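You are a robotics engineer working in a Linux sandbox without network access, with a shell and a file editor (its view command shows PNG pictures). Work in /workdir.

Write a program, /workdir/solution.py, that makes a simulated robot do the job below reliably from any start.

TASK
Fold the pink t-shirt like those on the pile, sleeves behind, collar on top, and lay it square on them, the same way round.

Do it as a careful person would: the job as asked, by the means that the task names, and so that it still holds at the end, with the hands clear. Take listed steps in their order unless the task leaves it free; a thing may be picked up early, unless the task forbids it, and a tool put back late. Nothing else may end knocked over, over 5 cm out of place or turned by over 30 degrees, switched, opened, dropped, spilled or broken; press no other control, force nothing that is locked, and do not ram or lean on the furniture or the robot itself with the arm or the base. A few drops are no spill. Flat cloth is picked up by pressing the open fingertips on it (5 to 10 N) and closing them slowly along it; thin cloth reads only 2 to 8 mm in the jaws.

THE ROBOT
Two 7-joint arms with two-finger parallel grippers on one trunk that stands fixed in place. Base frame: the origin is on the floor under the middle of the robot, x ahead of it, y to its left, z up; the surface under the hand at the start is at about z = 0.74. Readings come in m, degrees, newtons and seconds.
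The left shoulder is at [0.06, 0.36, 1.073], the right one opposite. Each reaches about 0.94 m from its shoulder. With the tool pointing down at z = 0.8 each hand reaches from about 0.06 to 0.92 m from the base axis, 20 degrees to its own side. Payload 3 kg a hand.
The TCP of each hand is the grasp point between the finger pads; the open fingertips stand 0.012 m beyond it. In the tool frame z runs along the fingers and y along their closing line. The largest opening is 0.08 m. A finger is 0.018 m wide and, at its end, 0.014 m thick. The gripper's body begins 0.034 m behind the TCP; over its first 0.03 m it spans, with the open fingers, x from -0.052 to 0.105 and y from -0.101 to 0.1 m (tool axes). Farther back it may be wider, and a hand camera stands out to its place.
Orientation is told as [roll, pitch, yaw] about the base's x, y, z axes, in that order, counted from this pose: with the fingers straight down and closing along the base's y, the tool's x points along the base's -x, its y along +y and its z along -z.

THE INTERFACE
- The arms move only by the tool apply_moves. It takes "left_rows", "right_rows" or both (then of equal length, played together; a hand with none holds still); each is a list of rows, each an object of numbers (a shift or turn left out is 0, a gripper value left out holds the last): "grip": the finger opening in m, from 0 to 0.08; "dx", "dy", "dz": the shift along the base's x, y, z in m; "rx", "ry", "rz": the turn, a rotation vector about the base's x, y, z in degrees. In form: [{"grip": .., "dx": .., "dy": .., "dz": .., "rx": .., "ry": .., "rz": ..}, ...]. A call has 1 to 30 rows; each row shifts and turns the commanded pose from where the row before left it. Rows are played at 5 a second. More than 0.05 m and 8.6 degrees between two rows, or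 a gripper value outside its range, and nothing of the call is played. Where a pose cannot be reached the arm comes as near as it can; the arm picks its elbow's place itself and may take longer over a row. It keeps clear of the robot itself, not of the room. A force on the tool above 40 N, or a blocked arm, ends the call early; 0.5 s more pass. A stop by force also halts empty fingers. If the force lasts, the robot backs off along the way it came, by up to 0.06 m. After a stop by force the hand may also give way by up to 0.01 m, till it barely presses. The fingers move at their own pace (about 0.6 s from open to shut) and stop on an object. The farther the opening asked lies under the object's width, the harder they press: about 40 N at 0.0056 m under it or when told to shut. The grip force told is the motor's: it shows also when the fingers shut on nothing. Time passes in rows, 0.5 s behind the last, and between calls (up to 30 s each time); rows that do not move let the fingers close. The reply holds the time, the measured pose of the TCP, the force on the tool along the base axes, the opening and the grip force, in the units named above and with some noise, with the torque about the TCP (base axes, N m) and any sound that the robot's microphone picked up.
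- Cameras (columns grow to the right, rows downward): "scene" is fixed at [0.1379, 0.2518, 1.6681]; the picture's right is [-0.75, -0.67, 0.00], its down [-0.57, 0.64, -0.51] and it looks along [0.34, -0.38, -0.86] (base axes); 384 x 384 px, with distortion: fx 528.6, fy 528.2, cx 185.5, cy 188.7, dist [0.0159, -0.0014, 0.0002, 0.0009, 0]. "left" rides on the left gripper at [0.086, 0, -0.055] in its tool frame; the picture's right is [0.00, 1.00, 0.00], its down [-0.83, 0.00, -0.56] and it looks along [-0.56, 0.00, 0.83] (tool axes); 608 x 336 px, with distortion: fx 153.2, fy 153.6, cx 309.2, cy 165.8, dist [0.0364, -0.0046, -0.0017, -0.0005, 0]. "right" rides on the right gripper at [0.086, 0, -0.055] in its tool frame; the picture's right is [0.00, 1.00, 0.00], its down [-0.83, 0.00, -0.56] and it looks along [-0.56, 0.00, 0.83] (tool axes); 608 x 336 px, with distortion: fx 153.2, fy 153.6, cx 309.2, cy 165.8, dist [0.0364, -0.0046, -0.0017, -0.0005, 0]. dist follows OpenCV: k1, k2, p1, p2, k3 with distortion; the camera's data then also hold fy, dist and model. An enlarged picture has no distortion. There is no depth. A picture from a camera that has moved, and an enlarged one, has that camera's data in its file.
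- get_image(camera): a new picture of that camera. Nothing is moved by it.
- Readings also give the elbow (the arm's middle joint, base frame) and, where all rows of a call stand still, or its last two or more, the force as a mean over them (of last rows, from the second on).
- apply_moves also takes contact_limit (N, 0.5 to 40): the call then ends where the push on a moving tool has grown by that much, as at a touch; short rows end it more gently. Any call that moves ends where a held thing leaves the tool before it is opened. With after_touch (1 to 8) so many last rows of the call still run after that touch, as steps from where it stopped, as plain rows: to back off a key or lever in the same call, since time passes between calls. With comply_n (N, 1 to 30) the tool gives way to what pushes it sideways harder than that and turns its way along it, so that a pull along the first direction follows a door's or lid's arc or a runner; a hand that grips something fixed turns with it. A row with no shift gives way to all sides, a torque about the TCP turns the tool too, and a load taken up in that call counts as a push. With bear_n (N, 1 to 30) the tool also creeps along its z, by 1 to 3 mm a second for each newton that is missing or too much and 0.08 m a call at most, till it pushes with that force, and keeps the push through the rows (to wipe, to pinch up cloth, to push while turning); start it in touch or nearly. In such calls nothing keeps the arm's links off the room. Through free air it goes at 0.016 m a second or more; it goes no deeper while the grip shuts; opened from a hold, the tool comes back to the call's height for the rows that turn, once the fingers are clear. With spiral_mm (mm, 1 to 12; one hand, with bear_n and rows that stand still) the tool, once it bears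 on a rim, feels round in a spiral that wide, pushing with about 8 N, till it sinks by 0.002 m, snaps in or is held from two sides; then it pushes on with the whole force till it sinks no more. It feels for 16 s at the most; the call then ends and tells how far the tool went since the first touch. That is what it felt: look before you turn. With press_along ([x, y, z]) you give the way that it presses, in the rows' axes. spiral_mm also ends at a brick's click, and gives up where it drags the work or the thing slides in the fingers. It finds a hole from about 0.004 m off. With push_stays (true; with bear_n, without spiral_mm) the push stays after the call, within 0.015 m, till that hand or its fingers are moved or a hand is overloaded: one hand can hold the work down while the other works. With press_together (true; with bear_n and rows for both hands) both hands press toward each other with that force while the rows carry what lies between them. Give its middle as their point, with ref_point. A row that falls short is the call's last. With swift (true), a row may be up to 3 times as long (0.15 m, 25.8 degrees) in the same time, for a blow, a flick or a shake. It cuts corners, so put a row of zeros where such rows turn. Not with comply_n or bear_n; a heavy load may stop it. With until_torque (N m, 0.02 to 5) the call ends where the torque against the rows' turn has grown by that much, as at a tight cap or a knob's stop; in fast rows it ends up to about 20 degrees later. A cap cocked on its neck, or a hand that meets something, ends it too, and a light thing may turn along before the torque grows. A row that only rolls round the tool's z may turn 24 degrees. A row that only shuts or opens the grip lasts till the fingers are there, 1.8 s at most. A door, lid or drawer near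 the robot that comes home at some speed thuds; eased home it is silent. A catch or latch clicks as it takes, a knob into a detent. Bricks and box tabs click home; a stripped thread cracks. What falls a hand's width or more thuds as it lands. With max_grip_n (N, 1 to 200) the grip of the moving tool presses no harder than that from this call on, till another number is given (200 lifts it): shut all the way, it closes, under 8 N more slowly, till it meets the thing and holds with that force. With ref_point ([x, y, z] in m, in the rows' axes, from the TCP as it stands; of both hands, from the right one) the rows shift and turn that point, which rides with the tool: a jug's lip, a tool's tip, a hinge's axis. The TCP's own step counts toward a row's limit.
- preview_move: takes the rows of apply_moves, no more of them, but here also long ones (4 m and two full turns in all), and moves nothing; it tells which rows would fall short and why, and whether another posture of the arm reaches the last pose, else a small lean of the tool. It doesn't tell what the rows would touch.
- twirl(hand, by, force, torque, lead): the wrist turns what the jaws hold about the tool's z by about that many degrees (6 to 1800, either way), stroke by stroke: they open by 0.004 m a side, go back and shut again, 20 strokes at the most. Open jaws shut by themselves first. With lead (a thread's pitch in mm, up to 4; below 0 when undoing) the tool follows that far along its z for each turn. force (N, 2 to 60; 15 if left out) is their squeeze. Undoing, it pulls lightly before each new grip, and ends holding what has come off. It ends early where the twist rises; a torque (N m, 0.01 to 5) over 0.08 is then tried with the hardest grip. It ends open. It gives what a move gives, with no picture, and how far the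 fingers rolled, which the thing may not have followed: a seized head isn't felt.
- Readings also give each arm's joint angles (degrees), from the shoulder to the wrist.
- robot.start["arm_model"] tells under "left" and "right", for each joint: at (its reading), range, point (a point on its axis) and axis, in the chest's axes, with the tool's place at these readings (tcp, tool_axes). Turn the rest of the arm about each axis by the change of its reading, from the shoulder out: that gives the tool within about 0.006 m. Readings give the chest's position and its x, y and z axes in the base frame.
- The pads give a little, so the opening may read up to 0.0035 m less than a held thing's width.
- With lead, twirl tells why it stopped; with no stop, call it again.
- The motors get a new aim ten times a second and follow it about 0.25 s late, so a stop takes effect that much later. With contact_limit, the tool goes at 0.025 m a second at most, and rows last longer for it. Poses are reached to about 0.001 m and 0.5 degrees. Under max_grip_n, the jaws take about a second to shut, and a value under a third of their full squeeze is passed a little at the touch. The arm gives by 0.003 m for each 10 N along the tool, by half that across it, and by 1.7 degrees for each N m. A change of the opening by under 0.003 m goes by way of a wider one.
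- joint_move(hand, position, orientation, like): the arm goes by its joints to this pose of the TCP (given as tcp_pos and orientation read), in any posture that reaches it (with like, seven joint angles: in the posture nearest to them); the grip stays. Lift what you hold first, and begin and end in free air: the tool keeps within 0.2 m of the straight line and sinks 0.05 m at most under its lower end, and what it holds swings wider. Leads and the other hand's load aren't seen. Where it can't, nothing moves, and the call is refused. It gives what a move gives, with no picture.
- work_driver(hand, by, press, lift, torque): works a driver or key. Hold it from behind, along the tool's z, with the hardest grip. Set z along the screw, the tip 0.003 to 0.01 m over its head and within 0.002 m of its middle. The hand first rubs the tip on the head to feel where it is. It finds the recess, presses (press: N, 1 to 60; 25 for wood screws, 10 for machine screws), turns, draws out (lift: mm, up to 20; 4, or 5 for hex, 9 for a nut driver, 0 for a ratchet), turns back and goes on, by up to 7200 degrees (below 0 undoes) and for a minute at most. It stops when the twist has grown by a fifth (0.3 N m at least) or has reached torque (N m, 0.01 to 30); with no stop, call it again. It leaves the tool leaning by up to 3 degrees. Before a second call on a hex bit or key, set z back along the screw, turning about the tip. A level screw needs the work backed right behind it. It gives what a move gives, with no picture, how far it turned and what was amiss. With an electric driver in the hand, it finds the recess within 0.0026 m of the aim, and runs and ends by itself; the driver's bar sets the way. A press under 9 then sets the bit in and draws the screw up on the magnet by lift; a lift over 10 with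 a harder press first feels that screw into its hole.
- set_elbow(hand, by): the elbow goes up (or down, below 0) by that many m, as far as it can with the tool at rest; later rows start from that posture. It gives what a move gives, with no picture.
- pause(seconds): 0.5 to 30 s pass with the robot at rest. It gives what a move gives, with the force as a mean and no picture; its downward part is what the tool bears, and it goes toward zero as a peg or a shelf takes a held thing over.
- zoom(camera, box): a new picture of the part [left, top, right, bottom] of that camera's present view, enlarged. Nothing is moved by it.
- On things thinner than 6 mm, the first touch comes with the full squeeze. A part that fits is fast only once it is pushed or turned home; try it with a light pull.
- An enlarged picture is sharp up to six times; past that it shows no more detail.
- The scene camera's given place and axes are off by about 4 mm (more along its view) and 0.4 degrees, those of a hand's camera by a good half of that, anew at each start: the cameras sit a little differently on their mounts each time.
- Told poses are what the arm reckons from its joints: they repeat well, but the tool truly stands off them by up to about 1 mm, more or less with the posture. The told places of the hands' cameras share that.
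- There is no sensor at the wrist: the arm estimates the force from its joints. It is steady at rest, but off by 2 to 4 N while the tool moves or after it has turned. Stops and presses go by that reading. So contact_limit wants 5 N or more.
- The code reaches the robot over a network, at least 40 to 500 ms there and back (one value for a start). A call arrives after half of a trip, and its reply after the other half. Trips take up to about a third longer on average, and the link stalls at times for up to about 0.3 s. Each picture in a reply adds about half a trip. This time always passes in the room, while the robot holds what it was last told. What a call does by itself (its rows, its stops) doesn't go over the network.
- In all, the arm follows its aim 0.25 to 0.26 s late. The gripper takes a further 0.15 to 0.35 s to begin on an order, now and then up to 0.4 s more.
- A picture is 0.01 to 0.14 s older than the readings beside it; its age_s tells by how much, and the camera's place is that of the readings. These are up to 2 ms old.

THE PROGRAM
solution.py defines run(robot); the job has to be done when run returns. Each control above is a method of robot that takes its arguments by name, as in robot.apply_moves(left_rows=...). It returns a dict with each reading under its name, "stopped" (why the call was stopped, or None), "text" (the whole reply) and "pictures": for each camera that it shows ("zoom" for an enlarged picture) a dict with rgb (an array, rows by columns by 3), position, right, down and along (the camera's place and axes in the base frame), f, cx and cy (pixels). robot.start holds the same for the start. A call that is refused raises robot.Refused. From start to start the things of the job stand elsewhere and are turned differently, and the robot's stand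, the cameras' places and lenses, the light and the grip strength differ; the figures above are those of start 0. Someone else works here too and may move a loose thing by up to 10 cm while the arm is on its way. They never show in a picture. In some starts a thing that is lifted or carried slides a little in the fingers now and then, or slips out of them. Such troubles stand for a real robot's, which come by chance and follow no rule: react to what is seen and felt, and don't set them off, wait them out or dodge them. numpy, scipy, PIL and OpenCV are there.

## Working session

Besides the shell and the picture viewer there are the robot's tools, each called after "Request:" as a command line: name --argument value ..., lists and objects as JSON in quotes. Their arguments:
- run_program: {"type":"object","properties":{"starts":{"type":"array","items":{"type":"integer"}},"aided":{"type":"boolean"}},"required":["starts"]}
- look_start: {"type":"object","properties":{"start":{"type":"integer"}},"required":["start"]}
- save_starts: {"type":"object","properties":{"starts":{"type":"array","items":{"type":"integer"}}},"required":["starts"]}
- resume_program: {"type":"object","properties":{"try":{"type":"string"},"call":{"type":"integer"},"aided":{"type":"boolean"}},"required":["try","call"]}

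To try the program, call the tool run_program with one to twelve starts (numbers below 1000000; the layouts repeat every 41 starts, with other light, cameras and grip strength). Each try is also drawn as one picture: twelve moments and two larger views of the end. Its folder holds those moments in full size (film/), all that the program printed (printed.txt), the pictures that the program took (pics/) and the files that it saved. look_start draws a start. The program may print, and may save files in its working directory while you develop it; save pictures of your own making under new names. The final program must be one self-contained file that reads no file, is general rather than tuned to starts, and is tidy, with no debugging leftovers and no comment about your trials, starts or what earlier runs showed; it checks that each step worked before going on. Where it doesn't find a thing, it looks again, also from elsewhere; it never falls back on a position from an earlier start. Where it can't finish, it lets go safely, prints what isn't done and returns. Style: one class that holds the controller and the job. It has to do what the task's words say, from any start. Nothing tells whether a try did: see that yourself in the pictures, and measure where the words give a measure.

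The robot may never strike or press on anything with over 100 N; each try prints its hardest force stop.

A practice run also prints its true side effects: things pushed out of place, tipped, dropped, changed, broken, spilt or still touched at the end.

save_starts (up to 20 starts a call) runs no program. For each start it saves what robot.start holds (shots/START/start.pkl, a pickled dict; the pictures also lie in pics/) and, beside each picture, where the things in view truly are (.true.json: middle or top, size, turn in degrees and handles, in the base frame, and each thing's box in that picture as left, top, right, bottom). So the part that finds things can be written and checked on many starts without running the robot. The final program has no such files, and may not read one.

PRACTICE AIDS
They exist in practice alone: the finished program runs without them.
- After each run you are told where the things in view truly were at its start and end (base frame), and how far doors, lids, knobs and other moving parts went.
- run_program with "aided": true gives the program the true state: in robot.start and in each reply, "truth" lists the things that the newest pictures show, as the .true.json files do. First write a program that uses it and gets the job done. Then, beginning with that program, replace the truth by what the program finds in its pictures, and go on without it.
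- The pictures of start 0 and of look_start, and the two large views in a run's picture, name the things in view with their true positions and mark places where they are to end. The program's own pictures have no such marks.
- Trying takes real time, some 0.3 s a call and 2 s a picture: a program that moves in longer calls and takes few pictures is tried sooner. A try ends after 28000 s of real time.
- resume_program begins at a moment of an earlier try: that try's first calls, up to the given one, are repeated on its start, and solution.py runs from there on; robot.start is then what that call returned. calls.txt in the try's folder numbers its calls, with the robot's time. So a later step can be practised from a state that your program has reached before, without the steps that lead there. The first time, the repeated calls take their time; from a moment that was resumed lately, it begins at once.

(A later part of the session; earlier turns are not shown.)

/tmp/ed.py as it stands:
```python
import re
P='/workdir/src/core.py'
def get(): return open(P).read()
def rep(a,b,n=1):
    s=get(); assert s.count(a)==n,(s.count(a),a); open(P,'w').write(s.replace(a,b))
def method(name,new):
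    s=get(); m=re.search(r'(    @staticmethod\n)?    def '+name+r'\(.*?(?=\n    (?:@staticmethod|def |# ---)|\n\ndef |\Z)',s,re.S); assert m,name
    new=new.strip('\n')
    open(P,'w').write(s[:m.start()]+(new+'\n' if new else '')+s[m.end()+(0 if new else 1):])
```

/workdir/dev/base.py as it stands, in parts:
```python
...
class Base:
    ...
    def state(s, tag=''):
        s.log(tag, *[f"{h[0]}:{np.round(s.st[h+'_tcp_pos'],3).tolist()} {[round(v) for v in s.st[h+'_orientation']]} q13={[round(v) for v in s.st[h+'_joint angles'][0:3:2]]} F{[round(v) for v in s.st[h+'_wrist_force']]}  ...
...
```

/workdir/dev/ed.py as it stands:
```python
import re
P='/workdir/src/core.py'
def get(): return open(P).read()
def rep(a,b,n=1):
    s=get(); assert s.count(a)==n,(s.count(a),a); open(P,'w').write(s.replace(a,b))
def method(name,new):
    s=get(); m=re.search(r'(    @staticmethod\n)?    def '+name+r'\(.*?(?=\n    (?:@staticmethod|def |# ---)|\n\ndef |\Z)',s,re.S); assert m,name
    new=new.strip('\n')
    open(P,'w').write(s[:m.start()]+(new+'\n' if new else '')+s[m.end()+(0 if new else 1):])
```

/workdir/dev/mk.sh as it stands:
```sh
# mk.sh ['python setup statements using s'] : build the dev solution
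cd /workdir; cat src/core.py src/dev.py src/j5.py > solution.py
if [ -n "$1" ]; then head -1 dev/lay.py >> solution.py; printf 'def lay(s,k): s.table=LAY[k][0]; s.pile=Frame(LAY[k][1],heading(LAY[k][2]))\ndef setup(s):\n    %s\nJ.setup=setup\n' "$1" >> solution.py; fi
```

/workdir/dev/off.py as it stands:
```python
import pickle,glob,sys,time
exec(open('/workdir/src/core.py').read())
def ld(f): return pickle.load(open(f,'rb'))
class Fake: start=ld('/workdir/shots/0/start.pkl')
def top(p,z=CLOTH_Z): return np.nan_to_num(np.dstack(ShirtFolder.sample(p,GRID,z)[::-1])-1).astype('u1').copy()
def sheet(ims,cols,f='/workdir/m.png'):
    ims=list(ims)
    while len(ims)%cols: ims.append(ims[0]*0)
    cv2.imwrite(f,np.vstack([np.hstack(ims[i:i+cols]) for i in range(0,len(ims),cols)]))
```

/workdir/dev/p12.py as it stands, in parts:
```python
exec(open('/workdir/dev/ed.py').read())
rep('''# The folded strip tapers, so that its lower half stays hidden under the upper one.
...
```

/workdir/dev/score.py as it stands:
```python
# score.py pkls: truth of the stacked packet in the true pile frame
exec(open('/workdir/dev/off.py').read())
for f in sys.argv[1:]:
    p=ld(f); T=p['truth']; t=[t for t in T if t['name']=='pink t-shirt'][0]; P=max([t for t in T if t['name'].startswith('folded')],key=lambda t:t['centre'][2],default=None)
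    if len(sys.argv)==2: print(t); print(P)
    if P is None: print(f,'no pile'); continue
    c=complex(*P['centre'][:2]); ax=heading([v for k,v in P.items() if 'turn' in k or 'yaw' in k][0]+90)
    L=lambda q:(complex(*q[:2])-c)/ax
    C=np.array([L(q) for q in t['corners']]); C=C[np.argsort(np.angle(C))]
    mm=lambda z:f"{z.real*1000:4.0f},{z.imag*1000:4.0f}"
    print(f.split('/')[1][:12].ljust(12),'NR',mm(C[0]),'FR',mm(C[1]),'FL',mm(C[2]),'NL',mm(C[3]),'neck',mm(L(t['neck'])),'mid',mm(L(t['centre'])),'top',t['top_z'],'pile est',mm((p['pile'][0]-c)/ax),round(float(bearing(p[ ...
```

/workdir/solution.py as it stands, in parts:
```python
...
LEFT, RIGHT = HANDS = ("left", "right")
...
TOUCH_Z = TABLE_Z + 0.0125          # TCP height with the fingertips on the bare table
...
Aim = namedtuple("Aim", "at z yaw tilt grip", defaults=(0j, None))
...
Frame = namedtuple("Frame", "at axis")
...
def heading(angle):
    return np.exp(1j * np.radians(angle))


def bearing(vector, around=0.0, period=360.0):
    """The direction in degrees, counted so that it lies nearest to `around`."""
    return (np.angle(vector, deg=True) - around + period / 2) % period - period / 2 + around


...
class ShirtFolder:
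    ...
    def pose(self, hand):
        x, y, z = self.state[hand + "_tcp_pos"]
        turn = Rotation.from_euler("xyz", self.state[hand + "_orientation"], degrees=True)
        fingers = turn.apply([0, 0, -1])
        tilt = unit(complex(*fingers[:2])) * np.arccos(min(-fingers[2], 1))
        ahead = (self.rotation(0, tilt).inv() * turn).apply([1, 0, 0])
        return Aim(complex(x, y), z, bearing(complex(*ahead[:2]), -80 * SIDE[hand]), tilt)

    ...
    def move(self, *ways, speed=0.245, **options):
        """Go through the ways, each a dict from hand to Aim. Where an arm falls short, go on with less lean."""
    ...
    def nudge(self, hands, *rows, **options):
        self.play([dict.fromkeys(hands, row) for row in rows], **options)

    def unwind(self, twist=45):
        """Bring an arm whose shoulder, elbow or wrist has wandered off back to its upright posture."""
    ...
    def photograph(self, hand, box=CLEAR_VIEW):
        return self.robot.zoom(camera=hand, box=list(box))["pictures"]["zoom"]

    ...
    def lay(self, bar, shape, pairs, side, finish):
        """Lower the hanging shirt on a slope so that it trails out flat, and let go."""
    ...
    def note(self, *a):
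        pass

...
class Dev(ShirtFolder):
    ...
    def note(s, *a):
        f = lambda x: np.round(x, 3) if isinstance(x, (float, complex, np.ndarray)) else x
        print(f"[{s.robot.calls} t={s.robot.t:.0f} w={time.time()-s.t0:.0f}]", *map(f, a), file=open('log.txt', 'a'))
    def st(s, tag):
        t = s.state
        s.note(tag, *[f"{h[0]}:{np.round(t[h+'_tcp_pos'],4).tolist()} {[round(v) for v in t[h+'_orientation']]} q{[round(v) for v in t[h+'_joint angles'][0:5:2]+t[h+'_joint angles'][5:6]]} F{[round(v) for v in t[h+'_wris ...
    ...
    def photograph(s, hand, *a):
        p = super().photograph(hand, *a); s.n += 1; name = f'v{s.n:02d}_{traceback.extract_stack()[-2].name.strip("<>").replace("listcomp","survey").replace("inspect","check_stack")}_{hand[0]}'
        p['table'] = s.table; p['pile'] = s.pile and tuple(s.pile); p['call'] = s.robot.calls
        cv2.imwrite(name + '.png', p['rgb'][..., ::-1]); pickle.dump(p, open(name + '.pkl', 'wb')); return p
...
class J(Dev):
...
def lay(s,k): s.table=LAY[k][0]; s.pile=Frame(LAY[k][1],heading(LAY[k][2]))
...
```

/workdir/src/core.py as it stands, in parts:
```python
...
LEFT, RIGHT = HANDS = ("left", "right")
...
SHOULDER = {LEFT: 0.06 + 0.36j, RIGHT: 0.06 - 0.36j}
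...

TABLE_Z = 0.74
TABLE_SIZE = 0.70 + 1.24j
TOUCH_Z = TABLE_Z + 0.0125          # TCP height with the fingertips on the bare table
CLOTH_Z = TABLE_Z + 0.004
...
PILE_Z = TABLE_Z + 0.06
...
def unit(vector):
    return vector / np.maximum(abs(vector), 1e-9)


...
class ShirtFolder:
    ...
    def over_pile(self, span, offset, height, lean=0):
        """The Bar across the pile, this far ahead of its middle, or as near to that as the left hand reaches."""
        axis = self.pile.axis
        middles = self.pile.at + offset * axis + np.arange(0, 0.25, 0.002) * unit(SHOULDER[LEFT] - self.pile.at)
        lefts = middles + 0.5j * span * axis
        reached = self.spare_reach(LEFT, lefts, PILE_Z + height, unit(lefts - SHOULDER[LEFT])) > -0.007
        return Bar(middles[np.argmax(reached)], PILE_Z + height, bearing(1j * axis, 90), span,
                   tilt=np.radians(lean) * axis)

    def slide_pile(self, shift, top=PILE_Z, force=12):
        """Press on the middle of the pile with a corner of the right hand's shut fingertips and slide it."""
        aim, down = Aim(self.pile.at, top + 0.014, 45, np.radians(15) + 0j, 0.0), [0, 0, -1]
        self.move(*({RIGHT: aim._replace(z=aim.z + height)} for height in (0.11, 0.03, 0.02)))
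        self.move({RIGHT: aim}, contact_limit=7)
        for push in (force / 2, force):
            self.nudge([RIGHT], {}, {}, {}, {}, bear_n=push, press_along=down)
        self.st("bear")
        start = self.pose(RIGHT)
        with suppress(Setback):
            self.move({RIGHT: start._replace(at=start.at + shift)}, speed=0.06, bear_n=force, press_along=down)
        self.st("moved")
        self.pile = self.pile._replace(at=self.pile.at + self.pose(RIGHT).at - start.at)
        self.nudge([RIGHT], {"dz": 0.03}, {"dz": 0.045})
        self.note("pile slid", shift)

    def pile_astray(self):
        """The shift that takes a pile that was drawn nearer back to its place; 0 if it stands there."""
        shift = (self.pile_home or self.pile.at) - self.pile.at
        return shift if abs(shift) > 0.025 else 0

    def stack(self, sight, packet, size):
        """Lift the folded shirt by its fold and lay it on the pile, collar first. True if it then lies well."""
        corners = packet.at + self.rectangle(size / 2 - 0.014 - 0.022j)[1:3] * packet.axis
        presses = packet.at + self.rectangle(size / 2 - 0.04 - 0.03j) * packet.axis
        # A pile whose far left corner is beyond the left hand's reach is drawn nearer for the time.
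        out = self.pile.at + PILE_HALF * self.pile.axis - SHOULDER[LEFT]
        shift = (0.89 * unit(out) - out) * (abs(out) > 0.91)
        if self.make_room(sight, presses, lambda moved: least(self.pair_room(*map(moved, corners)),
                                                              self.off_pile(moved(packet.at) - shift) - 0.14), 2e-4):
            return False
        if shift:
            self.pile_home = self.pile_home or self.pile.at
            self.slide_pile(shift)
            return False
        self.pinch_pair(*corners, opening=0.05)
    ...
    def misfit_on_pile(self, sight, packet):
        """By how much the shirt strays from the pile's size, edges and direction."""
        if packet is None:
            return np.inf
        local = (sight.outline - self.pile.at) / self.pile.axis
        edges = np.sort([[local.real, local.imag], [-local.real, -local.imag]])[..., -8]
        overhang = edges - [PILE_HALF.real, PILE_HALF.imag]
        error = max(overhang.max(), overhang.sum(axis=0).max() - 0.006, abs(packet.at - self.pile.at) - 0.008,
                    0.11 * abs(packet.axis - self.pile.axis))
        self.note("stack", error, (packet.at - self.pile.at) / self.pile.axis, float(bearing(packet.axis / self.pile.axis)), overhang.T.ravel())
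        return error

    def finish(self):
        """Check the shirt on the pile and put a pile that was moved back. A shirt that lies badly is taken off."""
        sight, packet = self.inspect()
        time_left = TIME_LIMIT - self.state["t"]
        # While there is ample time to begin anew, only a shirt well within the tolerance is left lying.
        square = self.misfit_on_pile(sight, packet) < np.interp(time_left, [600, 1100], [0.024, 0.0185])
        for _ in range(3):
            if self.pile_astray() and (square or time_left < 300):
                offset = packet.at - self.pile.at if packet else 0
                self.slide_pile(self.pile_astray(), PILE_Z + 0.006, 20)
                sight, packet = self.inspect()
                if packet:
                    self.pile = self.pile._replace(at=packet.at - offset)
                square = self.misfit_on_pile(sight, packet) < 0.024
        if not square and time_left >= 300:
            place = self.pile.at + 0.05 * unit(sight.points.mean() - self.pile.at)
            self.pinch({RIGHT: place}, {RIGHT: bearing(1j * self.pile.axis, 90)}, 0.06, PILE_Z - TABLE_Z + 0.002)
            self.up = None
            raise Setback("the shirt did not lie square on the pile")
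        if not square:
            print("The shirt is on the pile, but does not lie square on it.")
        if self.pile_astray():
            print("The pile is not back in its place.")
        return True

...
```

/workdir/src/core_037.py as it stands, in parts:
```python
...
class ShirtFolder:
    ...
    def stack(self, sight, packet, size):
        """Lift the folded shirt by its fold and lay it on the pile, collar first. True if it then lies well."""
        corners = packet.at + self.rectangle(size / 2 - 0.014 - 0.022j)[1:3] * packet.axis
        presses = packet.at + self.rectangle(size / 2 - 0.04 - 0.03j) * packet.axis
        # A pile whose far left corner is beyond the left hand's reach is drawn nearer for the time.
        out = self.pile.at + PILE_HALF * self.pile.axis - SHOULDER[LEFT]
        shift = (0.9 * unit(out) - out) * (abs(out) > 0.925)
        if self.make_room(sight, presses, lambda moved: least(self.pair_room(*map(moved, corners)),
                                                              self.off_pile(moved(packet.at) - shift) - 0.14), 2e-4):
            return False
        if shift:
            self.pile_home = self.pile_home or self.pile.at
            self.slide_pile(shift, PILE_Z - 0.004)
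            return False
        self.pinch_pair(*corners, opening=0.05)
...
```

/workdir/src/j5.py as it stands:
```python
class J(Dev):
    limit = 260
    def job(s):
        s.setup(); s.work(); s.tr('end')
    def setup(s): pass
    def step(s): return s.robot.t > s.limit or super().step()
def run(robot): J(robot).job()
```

View /workdir/m.png

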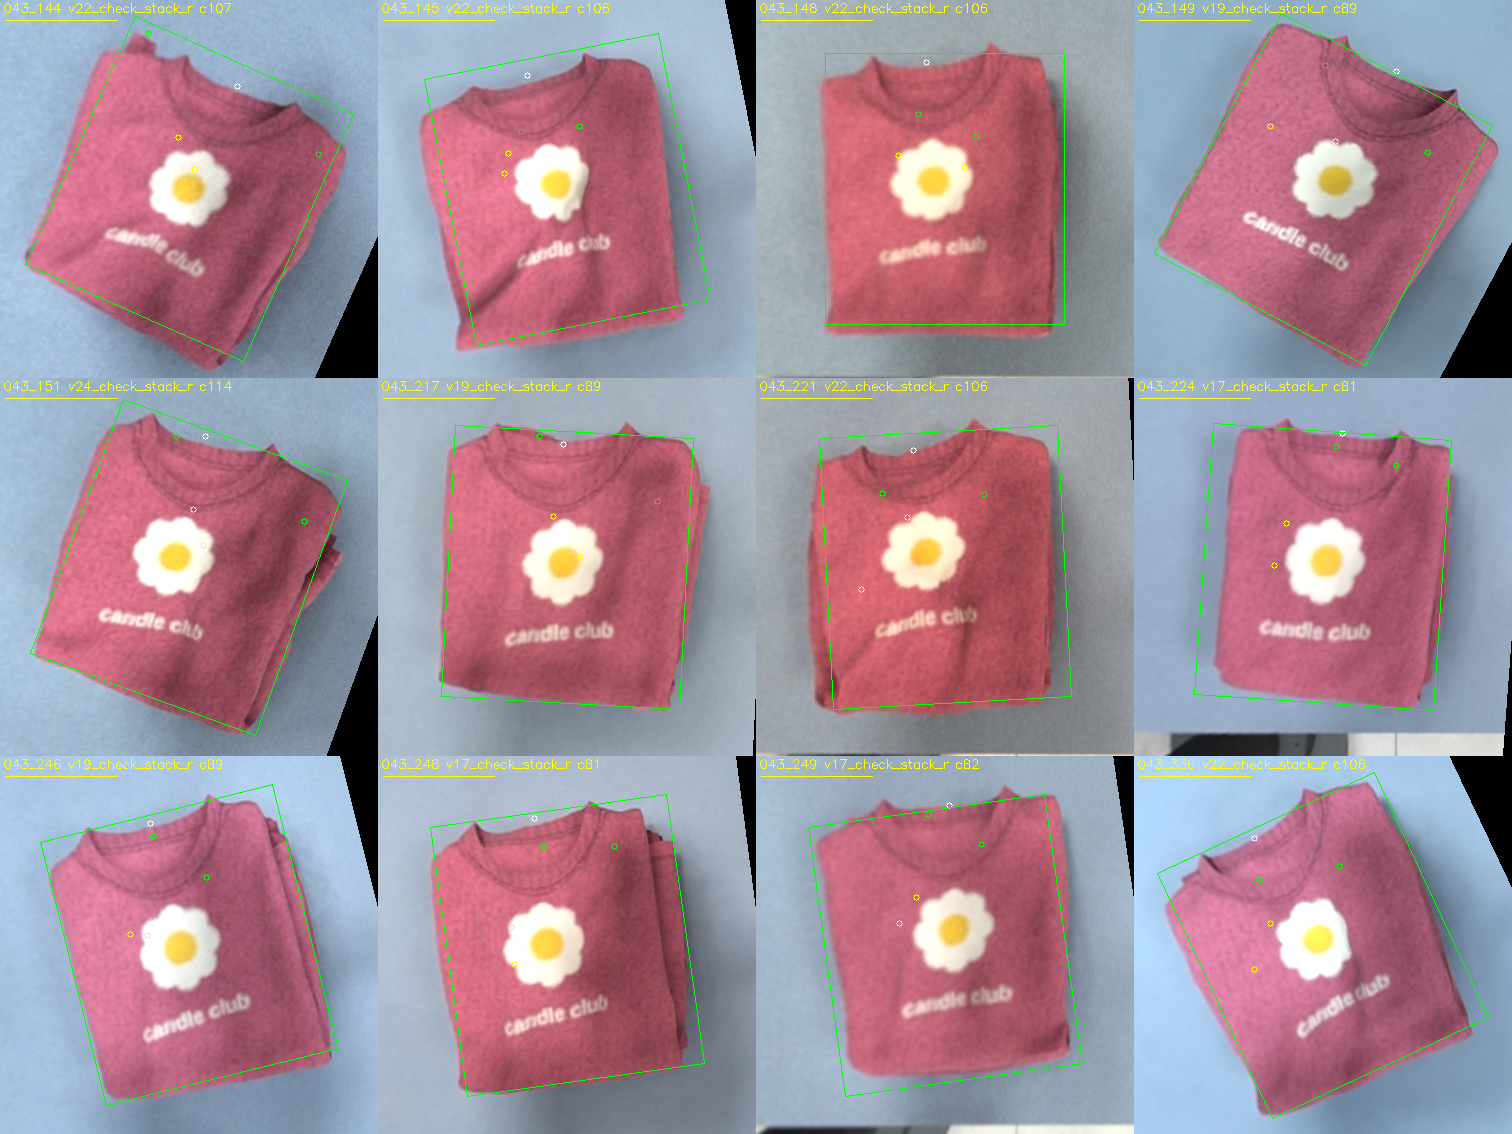

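```bash
cd /workdir && python - <<'E'
import pickle
s=pickle.load(open('shots/10/start.pkl','rb')); m=s['arm_model']['right']
print(m.keys() if isinstance(m,dict) else type(m)); print(str(m)[:1100])
E
grep -E "stack" runs/043_start145/log.txt runs/043_start151/log.txt | cut -c1-90
cat > src/x5.py <<'E'
import os
def look(s):
    s.move({RIGHT: Aim(s.pile.at, 1.18, bearing(1j * s.pile.axis, 90), grip=0.08)}); s.unwind(); p = s.photograph(RIGHT); os.rename(f'v{s.n:02d}_look_r.pkl', f'v{s.n:02d}_check_stack_r.pkl')
    T = [t for t in p['truth'] if t['name'].startswith('fold')]; s.pile = Frame(complex(*T[0]['centre'][:2]), heading(T[0]['yaw'] + 90)); s.note('pile', s.pile.at)
def press(s, shift, force, opening, speed, yaw=45, lean=15):
    aim, down = Aim(s.pile.at, 0.82, yaw, np.radians(lean) + 0j, opening), [0, 0, -1]
    s.move(*({RIGHT: aim._replace(z=aim.z + h)} for h in (0.11, 0.03, 0.02))); s.move({RIGHT: aim}, contact_limit=7)
    for push in (force / 2, force): s.nudge([RIGHT], {}, {}, {}, {}, bear_n=push, press_along=down)
    a = s.pose(RIGHT); s.move({RIGHT: a._replace(at=a.at + shift)}, speed=speed, bear_n=force, press_along=down); s.st('moved')
    s.nudge([RIGHT], {"dz": 0.03}, {"dz": 0.045}); look(s)
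def push(s, way, half, distance, lean=45):
    s.within_reach = lambda hand, aim: aim
    aim = Aim(s.pile.at - (half + 0.04) * way, TOUCH_Z + 0.01, bearing(way, 135), np.radians(lean) * way, 0.08)
    s.move({RIGHT: aim._replace(z=0.95, tilt=0j)}); s.st('up'); s.move({RIGHT: aim._replace(z=0.87)}); s.st('over'); s.note(s.state['right_elbow'], s.state['right_joint angles'])
    s.move({RIGHT: aim}, speed=0.1); s.st('down'); s.note(s.state['right_elbow'])
    end = aim._replace(at=aim.at + (distance + 0.028) * way)
    s.move({RIGHT: end}, speed=0.06); s.st('pushed'); s.robot.get_image(camera='scene')
    back = end._replace(at=end.at - 0.03 * way)
    s.move({RIGHT: back}, {RIGHT: back._replace(z=0.87)}, {RIGHT: back._replace(z=0.95, tilt=0j)}); del s.within_reach; look(s)
def job(s):
    lay(s, 22); s.pile = Frame(0.679 - 0.308j, heading(11)); d = (0.728 - 0.348j - s.pile.at)
    VARIANT
J.job = job
E
cat > dev/v.sh <<'E'
bash dev/mk.sh pass; sed "s#VARIANT#$1#" src/x5.py >> solution.py
E
bash dev/v.sh 'press(s, d, 28, 0.08, 0.06, 101, 0)'
```

```text
dict_keys(['at', 'range', 'point', 'axis', 'slides', 'tcp', 'tool_axes'])
{'at': [8.39, -8.75, 5.88, 140.3, 1.2, 48.44, 13.41], 'range': [[-164.0, 164.0], [-99.0, 99.0], [-164.0, 164.0], [6.0, 174.0], [-164.0, 164.0], [-33.0, 179.0], [-209.0, 119.0]], 'point': [[0.06, -0.36, 0.0], [0.06, -0.36, 0.0], [0.0124, -0.367, 0.3123], [0.0914, -0.3468, 0.3248], [0.4237, -0.2659, 0.1316], [0.4237, -0.2659, 0.1316], [0.5093, -0.2455, 0.0246]], 'axis': [[0.0, 0.0, 1.0], [-0.1459, 0.9893, 0.0], [-0.1506, -0.0222, 0.9884], [-0.2452, 0.9693, -0.0156], [0.7276, 0.1734, -0.6637], [-0.2318, 0.9728, 0.0], [-0.0004, -0.0001, -1.0]], 'slides': [False, False, False, False, False, False, False], 'tcp': [0.5092, -0.2455, -0.0754], 'tool_axes': [[-1.0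, 0.0002, 0.0004], [0.0002, 1.0, -0.0001], [-0.0004, -0.0001, -1.0]]}
runs/043_start145/log.txt:[98 t=224 w=1485] stack 0.006 (0.005+0.004j) 3.183 [ 0.006  0.  
runs/043_start145/log.txt:[106 t=237 w=1568] stack 0.009 (0.005+0.004j) -3.949 [-0.006  0.
runs/043_start151/log.txt:[106 t=272 w=1668] stack 0.016 (-0.001+0.014j) 4.307 [0.006 0.00
runs/043_start151/log.txt:[114 t=288 w=1755] stack 0.015 (-0.001+0.014j) 1.496 [0.002 0.00
```

Request:
resume_program --try "043_start145" --call 98 --aided true

```text
start 145: the program ran to its end; ended at 237 s after 8 calls; force stops 0; side effects: none; picture: runs/044_start145/film.png
truly, at the start (base frame, m): pink t-shirt middle [0.617, 0.022, 0.765], its own corners (two of the hem, then the upper outer ends) [[0.532, 0.009, 0.742], [0.62, -0.011, 0.754], [0.581, 0.117, 0.741], [0.612, -0.053, 0.741]], the middle of its top edge [0.671, 0.118, 0.743], 19% lying open; folded pink t-shirt middle [0.728, -0.348, 0.792], turned -79.0 degrees; folded pink t-shirt middle [0.735, -0.348, 0.771], turned -78.0 degrees; folded pink t-shirt middle [0.739, -0.341, 0.75], turned -81.0 degrees
truly, at the end (base frame, m): pink t-shirt middle [0.715, -0.338, 0.815], its own corners (two of the hem, then the upper outer ends) [[0.785, -0.308, 0.813], [0.789, -0.359, 0.809], [0.767, -0.293, 0.822], [0.744, -0.292, 0.814]], the middle of its top edge [0.839, -0.312, 0.791], 28% lying open; folded pink t-shirt middle [0.712, -0.335, 0.792], turned -80.0 degrees; folded pink t-shirt middle [0.718, -0.335, 0.771], turned -79.0 degrees; folded pink t-shirt middle [0.723, -0.328, 0.75], turned -81.0 degrees
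```

```bash
cd /workdir; bash dev/v.sh 'd /= s.pile.axis; push(s, -1j * s.pile.axis, 0.1075, -d.imag); push(s, s.pile.axis, 0.122, d.real)'
```

```text
(no output)
```

Request:
resume_program --try "043_start145" --call 98 --aided true

```text
start 145: the program crashed; ended at 232 s after 3 calls; force stops 0; side effects: class pile was pushed out of place; picture: runs/045_start145/film.png
truly, at the start (base frame, m): pink t-shirt middle [0.617, 0.022, 0.765], its own corners (two of the hem, then the upper outer ends) [[0.532, 0.009, 0.742], [0.62, -0.011, 0.754], [0.581, 0.117, 0.741], [0.612, -0.053, 0.741]], the middle of its top edge [0.671, 0.118, 0.743], 19% lying open; folded pink t-shirt middle [0.728, -0.348, 0.792], turned -79.0 degrees; folded pink t-shirt middle [0.735, -0.348, 0.771], turned -78.0 degrees; folded pink t-shirt middle [0.739, -0.341, 0.75], turned -81.0 degrees
truly, at the end (base frame, m): pink t-shirt middle [0.673, -0.309, 0.816], its own corners (two of the hem, then the upper outer ends) [[0.751, -0.28, 0.813], [0.749, -0.33, 0.815], [0.725, -0.264, 0.823], [0.709, -0.266, 0.813]], the middle of its top edge [0.797, -0.28, 0.802], 28% lying open; folded pink t-shirt middle [0.678, -0.309, 0.792], turned -80.0 degrees; folded pink t-shirt middle [0.685, -0.309, 0.771], turned -79.0 degrees; folded pink t-shirt middle [0.69, -0.302, 0.75], turned -81.0 degrees
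Traceback (most recent call last):
  File "solution.py", line 1179, in run
    def run(robot): J(robot).job()
                    ~~~~~~~~~~~~^^
  File "solution.py", line 1206, in job
    d /= s.pile.axis; push(s, -1j * s.pile.axis, 0.1075, -d.imag); push(s, s.pile.axis, 0.122, d.real)
                      ~~~~^^^^^^^^^^^^^^^^^^^^^^^^^^^^^^^^^^^^^^^
  File "solution.py", line 1198, in push
    s.move({RIGHT: aim._replace(z=0.95, tilt=0j)}); s.st('up'); s.move({RIGHT: aim._replace(z=0.87)}); s.st('over'); s.note(s.state['right_elbow'], s.state['right_joint angles'])
    ~~~~~~^^^^^^^^^^^^^^^^^^^^^^^^^^^^^^^^^^^^^^^^
  File "solution.py", line 228, in move
    raise Setback("a pose was out of reach")
<run_path>.Setback: a pose was out of reach
```

```bash
cd /workdir; python dev/score.py runs/043_start145/*check_stack*pkl runs/04[45]*/*check_stack*pkl; cat runs/04[45]*/log.txt | sed 's/l:\[.*r:/r:/' | cut -c1-200
```

```text
043_start145 NR -110,-104 FR  121,-101 FL  108, 105 NL -117,  98 neck  122,   8 mid   -5,   1 top 0.836 pile est    0,   2 1.0
043_start145 NR -102,-105 FR  125,-111 FL  113,  97 NL  -98,  93 neck  128,  -3 mid    4,  -7 top 0.845 pile est   21, -21 1.0
044_start145 NR -102,-105 FR  124,-107 FL  113,  98 NL -104,  95 neck  129,   1 mid    2,  -3 top 0.836 pile est  -28,  32 1.0
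[2 t=229 w=17] STOP stopped in row 1 (right hand): the force on the tool changed by as much as was asked; the commanded pose now l []
[5 t=234 w=60] moved r:[0.7301,-0.3436,0.8196] [0,0,101] q[-19,22,-22,43] F[-9,6,29] o=0.0799
[8 t=237 w=71] pile (0.712-0.335j)
[1 t=230 w=5] STOP  ['right hand out of reach, approached as far as the arm can: row 21 (row 21: joint 7 at its end (1 is at the shoulder); short by 0.009 m and 6.0 degrees)']
[2 t=231 w=6] STOP  ['right hand out of reach, approached as far as the arm can: row 1 (row 1: joint 7 at its end (1 is at the shoulder); short by 0.001 m and 8.0 degrees)']
[3 t=232 w=7] STOP  ['right hand out of reach, approached as far as the arm can: row 1 (row 1: joint 7 at its end (1 is at the shoulder); short by 0.001 m and 8.0 degrees)']
```

```bash
cd /workdir && sed -i 's/bearing(way, 135)/bearing(-way, 135)/' src/x5.py; bash dev/v.sh 'd /= s.pile.axis; push(s, -1j * s.pile.axis, 0.1075, -d.imag); push(s, s.pile.axis, 0.122, d.real)'
```

```text
(no output)
```

Request:
resume_program --try "043_start145" --call 98 --aided true

```text
start 145: the program ran to its end; ended at 265 s after 18 calls; force stops 0; side effects: none; picture: runs/046_start145/film.png
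truly, at the start (base frame, m): pink t-shirt middle [0.617, 0.022, 0.765], its own corners (two of the hem, then the upper outer ends) [[0.532, 0.009, 0.742], [0.62, -0.011, 0.754], [0.581, 0.117, 0.741], [0.612, -0.053, 0.741]], the middle of its top edge [0.671, 0.118, 0.743], 19% lying open; folded pink t-shirt middle [0.728, -0.348, 0.792], turned -79.0 degrees; folded pink t-shirt middle [0.735, -0.348, 0.771], turned -78.0 degrees; folded pink t-shirt middle [0.739, -0.341, 0.75], turned -81.0 degrees
truly, at the end (base frame, m): pink t-shirt middle [0.714, -0.335, 0.816], its own corners (two of the hem, then the upper outer ends) [[0.793, -0.308, 0.813], [0.789, -0.358, 0.814], [0.767, -0.291, 0.823], [0.75, -0.293, 0.813]], the middle of its top edge [0.839, -0.309, 0.802], 28% lying open; folded pink t-shirt middle [0.719, -0.335, 0.792], turned -81.0 degrees; folded pink t-shirt middle [0.726, -0.336, 0.771], turned -80.0 degrees; folded pink t-shirt middle [0.721, -0.331, 0.75], turned -82.0 degrees
```

```bash
cd /workdir; python dev/score.py runs/046*/*check_stack*pkl; cat runs/046*/log.txt | sed 's/l:\[.*r:/r:/' | cut -c1-200
```

```text
046_start145 NR -110,-104 FR  122,-102 FL  108, 104 NL -117,  98 neck  123,   7 mid   -4,   0 top 0.836 pile est    2,  38 4.0
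046_start145 NR -109,-105 FR  122,-101 FL  108, 103 NL -117,  98 neck  123,   7 mid   -5,   1 top 0.836 pile est  -38,  -5 -2.0
[1 t=226 w=1] up r:[0.6512,-0.1632,0.9504] [0,0,101] q[-12,33,-16,52] F[-1,1,1] o=0.0799
[2 t=228 w=2] over r:[0.6505,-0.1627,0.8703] [0,44,101] q[16,16,-54,75] F[-2,-1,0] o=0.0799
[2 t=228 w=2] [0.3019, -0.2682, 1.2719] [15.8, 38.2, 16.2, 97.6, -53.9, 74.9, -41.5]
[3 t=230 w=4] down r:[0.6507,-0.1634,0.7621] [0,45,101] q[18,13,-58,70] F[-2,-1,0] o=0.0799
[3 t=230 w=4] [0.335, -0.2511, 1.2109]
[4 t=232 w=14] pushed r:[0.6663,-0.2362,0.7656] [0,45,101] q[12,11,-62,65] F[-3,4,8] o=0.0799
[8 t=238 w=22] pile (0.682-0.346j)
[9 t=241 w=23] up r:[0.5203,-0.3663,0.9504] [0,0,-173] q[-25,24,3,40] F[-1,0,0] o=0.0799
[10 t=247 w=26] STOP  ['right hand out of reach, approached as far as the arm can: row 6 (row 6: joint 6 at its end (1 is at the shoulder); short by 0.011 m and 6.0 degrees)']
[11 t=248 w=27] over r:[0.5205,-0.3653,0.8703] [0,23,-173] q[147,-147,8,-7] F[-1,1,2] o=0.0799
[11 t=248 w=27] [0.18, -0.3851, 1.376] [146.7, -8.2, -147.2, 157.8, 7.6, -7.4, -196.6]
[12 t=252 w=30] down r:[0.5214,-0.3665,0.7626] [0,45,-173] q[94,-122,-163,35] F[0,0,1] o=0.0799
[12 t=252 w=30] [0.153, -0.6602, 1.1611]
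[13 t=254 w=37] pushed r:[0.5895,-0.3575,0.763] [0,45,-173] q[104,-121,-156,33] F[-2,1,3] o=0.0799
[16 t=260 w=45] unwind right [124.0, -25.1, -108.4, 87.5, -23.8, 84.5, -80.5]
[18 t=265 w=48] pile (0.719-0.335j)
```

```bash
cd /workdir && bash dev/v.sh 'press(s, d, 28, 0.08, 0.06, 140, 0)'
```

```text
(no output)
```

Request:
resume_program --try "043_start145" --call 98 --aided true

```text
start 145: the program ran to its end; ended at 237 s after 8 calls; force stops 0; side effects: none; picture: runs/047_start145/film.png
truly, at the start (base frame, m): pink t-shirt middle [0.617, 0.022, 0.765], its own corners (two of the hem, then the upper outer ends) [[0.532, 0.009, 0.742], [0.62, -0.011, 0.754], [0.581, 0.117, 0.741], [0.612, -0.053, 0.741]], the middle of its top edge [0.671, 0.118, 0.743], 19% lying open; folded pink t-shirt middle [0.728, -0.348, 0.792], turned -79.0 degrees; folded pink t-shirt middle [0.735, -0.348, 0.771], turned -78.0 degrees; folded pink t-shirt middle [0.739, -0.341, 0.75], turned -81.0 degrees
truly, at the end (base frame, m): pink t-shirt middle [0.72, -0.341, 0.814], its own corners (two of the hem, then the upper outer ends) [[0.797, -0.313, 0.812], [0.793, -0.363, 0.81], [0.774, -0.298, 0.819], [0.753, -0.298, 0.812]], the middle of its top edge [0.842, -0.315, 0.794], 28% lying open; folded pink t-shirt middle [0.717, -0.338, 0.792], turned -81.0 degrees; folded pink t-shirt middle [0.724, -0.338, 0.771], turned -80.0 degrees; folded pink t-shirt middle [0.728, -0.331, 0.75], turned -83.0 degrees
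```

```bash
cd /workdir && bash dev/v.sh 'press(s, d, 28, 0.08, 0.02, 101, 0)'
```

```text
(no output)
```

Request:
resume_program --try "043_start145" --call 98 --aided true

```text
start 145: the program ran to its end; ended at 239 s after 8 calls; force stops 0; side effects: none; picture: runs/048_start145/film.png
truly, at the start (base frame, m): pink t-shirt middle [0.617, 0.022, 0.765], its own corners (two of the hem, then the upper outer ends) [[0.532, 0.009, 0.742], [0.62, -0.011, 0.754], [0.581, 0.117, 0.741], [0.612, -0.053, 0.741]], the middle of its top edge [0.671, 0.118, 0.743], 19% lying open; folded pink t-shirt middle [0.728, -0.348, 0.792], turned -79.0 degrees; folded pink t-shirt middle [0.735, -0.348, 0.771], turned -78.0 degrees; folded pink t-shirt middle [0.739, -0.341, 0.75], turned -81.0 degrees
truly, at the end (base frame, m): pink t-shirt middle [0.713, -0.335, 0.814], its own corners (two of the hem, then the upper outer ends) [[0.78, -0.303, 0.812], [0.787, -0.357, 0.809], [0.765, -0.29, 0.823], [0.74, -0.288, 0.815]], the middle of its top edge [0.834, -0.311, 0.782], 28% lying open; folded pink t-shirt middle [0.702, -0.326, 0.792], turned -80.0 degrees; folded pink t-shirt middle [0.708, -0.327, 0.771], turned -79.0 degrees; folded pink t-shirt middle [0.713, -0.32, 0.75], turned -82.0 degrees
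```

```bash
cd /workdir && bash dev/v.sh 'press(s, d, 28, 0.08, 0.2, 101, 0)'
```

```text
(no output)
```

Request:
resume_program --try "043_start145" --call 98 --aided true

```text
start 145: the program ran to its end; ended at 236 s after 8 calls; force stops 0; side effects: none; picture: runs/049_start145/film.png
truly, at the start (base frame, m): pink t-shirt middle [0.617, 0.022, 0.765], its own corners (two of the hem, then the upper outer ends) [[0.532, 0.009, 0.742], [0.62, -0.011, 0.754], [0.581, 0.117, 0.741], [0.612, -0.053, 0.741]], the middle of its top edge [0.671, 0.118, 0.743], 19% lying open; folded pink t-shirt middle [0.728, -0.348, 0.792], turned -79.0 degrees; folded pink t-shirt middle [0.735, -0.348, 0.771], turned -78.0 degrees; folded pink t-shirt middle [0.739, -0.341, 0.75], turned -81.0 degrees
truly, at the end (base frame, m): pink t-shirt middle [0.713, -0.338, 0.815], its own corners (two of the hem, then the upper outer ends) [[0.782, -0.308, 0.812], [0.787, -0.359, 0.809], [0.765, -0.292, 0.823], [0.742, -0.292, 0.814]], the middle of its top edge [0.837, -0.312, 0.79], 28% lying open; folded pink t-shirt middle [0.709, -0.334, 0.792], turned -80.0 degrees; folded pink t-shirt middle [0.716, -0.334, 0.771], turned -79.0 degrees; folded pink t-shirt middle [0.72, -0.328, 0.75], turned -81.0 degrees
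```

```bash
cd /workdir; python dev/score.py runs/04[4789]*/*check_stack*pkl; cat runs/04[789]*/log.txt | grep -v STOP | sed 's/l:\[.*r:/r:/' | cut -c1-200
```

```text
044_start145 NR -102,-105 FR  124,-107 FL  113,  98 NL -104,  95 neck  129,   1 mid    2,  -3 top 0.836 pile est  -28,  32 1.0
047_start145 NR -101,-109 FR  126,-104 FL  112, 101 NL -109,  95 neck  127,   3 mid    2,  -3 top 0.836 pile est  -33,  36 2.0
048_start145 NR -103,-104 FR  126,-116 FL  119,  90 NL  -96,  88 neck  133,  -8 mid    9, -11 top 0.841 pile est  -20,  22 1.0
049_start145 NR -108, -99 FR  124,-109 FL  114,  97 NL -101,  95 neck  130,  -1 mid    3,  -5 top 0.839 pile est  -25,  31 1.0
[5 t=234 w=124] moved r:[0.7299,-0.3433,0.8222] [-1,0,141] q[-22,26,-25,43] F[-8,6,28] o=0.0799
[8 t=237 w=145] pile (0.717-0.338j)
[5 t=235 w=133] moved r:[0.731,-0.3436,0.8191] [-1,0,101] q[-19,22,-22,43] F[-7,6,28] o=0.0799
[8 t=239 w=154] pile (0.702-0.326j)
[5 t=232 w=86] moved r:[0.7295,-0.344,0.8196] [-1,0,101] q[-18,22,-22,43] F[-6,5,26] o=0.0799
[8 t=236 w=98] pile (0.709-0.334j)
```

```bash
cd /workdir && python - <<'E'
exec(open('dev/ed.py').read())
method('slide_pile','''
    def slide_pile(self, shift, covered=False):
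        """Press on the middle of the pile with the right hand and slide it."""
        # Level fingertips catch on the bare pile, whereas one corner of them would ruffle the shirt that covers it.
        if covered:
            aim, force = Aim(self.pile.at, PILE_Z + 0.02, bearing(shift, 90, 180), 0j, 0.08), 27
        else:
            aim, force = Aim(self.pile.at, PILE_Z + 0.014, 45, np.radians(15) + 0j, 0.0), 12
        self.move(*({RIGHT: aim._replace(z=aim.z + height)} for height in (0.11, 0.03, 0.02)))
        self.move({RIGHT: aim}, contact_limit=7)
        for push in (force / 2, force):
            self.nudge([RIGHT], {}, {}, {}, {}, bear_n=push, press_along=DOWN)
        self.st("bear")
        start = self.pose(RIGHT)
        with suppress(Setback):
            self.move({RIGHT: start._replace(at=start.at + shift)}, speed=0.08, bear_n=force, press_along=DOWN)
        self.st("moved")
        self.pile = self.pile._replace(at=self.pile.at + self.pose(RIGHT).at - start.at)
        self.nudge([RIGHT], {"dz": 0.03}, {"dz": 0.045})
        self.note("pile slid", shift)
''')
rep('''
TABLE_Z = 0.74
''','''DOWN = [0, 0, -1]

TABLE_Z = 0.74
''')
rep('''        axis = self.pile.axis
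        middles = self.pile.at + offset * axis + np.arange(0, 0.25, 0.002) * unit(SHOULDER[LEFT] - self.pile.at)
''','''        # The shirt creeps ahead a little if the pile is slid back under it afterwards.
        at, axis = self.pile.at - 0.005 * unit(self.pile_astray()), self.pile.axis
        middles = at + offset * axis + np.arange(0, 0.25, 0.002) * unit(SHOULDER[LEFT] - at)
''')
rep("(abs(out) > 0.91)","(abs(out) > 0.925)")
rep("self.slide_pile(self.pile_astray(), PILE_Z + 0.006, 20)","self.slide_pile(self.pile_astray() + 0.01 * unit(self.pile_astray()), covered=True)")
rep('''        error = max(overhang.max(), overhang.sum(axis=0).max() - 0.006, abs(packet.at - self.pile.at) - 0.008,
                    0.11 * abs(packet.axis - self.pile.axis))
''','''        collar = (packet.at + 0.115 * packet.axis - self.pile.at) / self.pile.axis
        error = max(overhang.max(), overhang.sum(axis=0).max() - 0.006, abs(packet.at - self.pile.at) - 0.008,
                    abs(collar.imag) - 0.007, 0.11 * abs(packet.axis - self.pile.axis))
''')
E
cp src/core.py src/core_050.py; bash dev/mk.sh 's.limit=560'; d=runs/032_start24; python dev/fake.py $d/v03*r.pkl $d/v{01,04,06,08,10,12,14,16}*l.pkl 2>&1 | tail -1 | cut -c1-200
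```

```text
[88 t=162 w=6] stack 0.006 (-0.013+0.003j) 1.689 [-0.008 -0.012 -0.009 -0.002]
```

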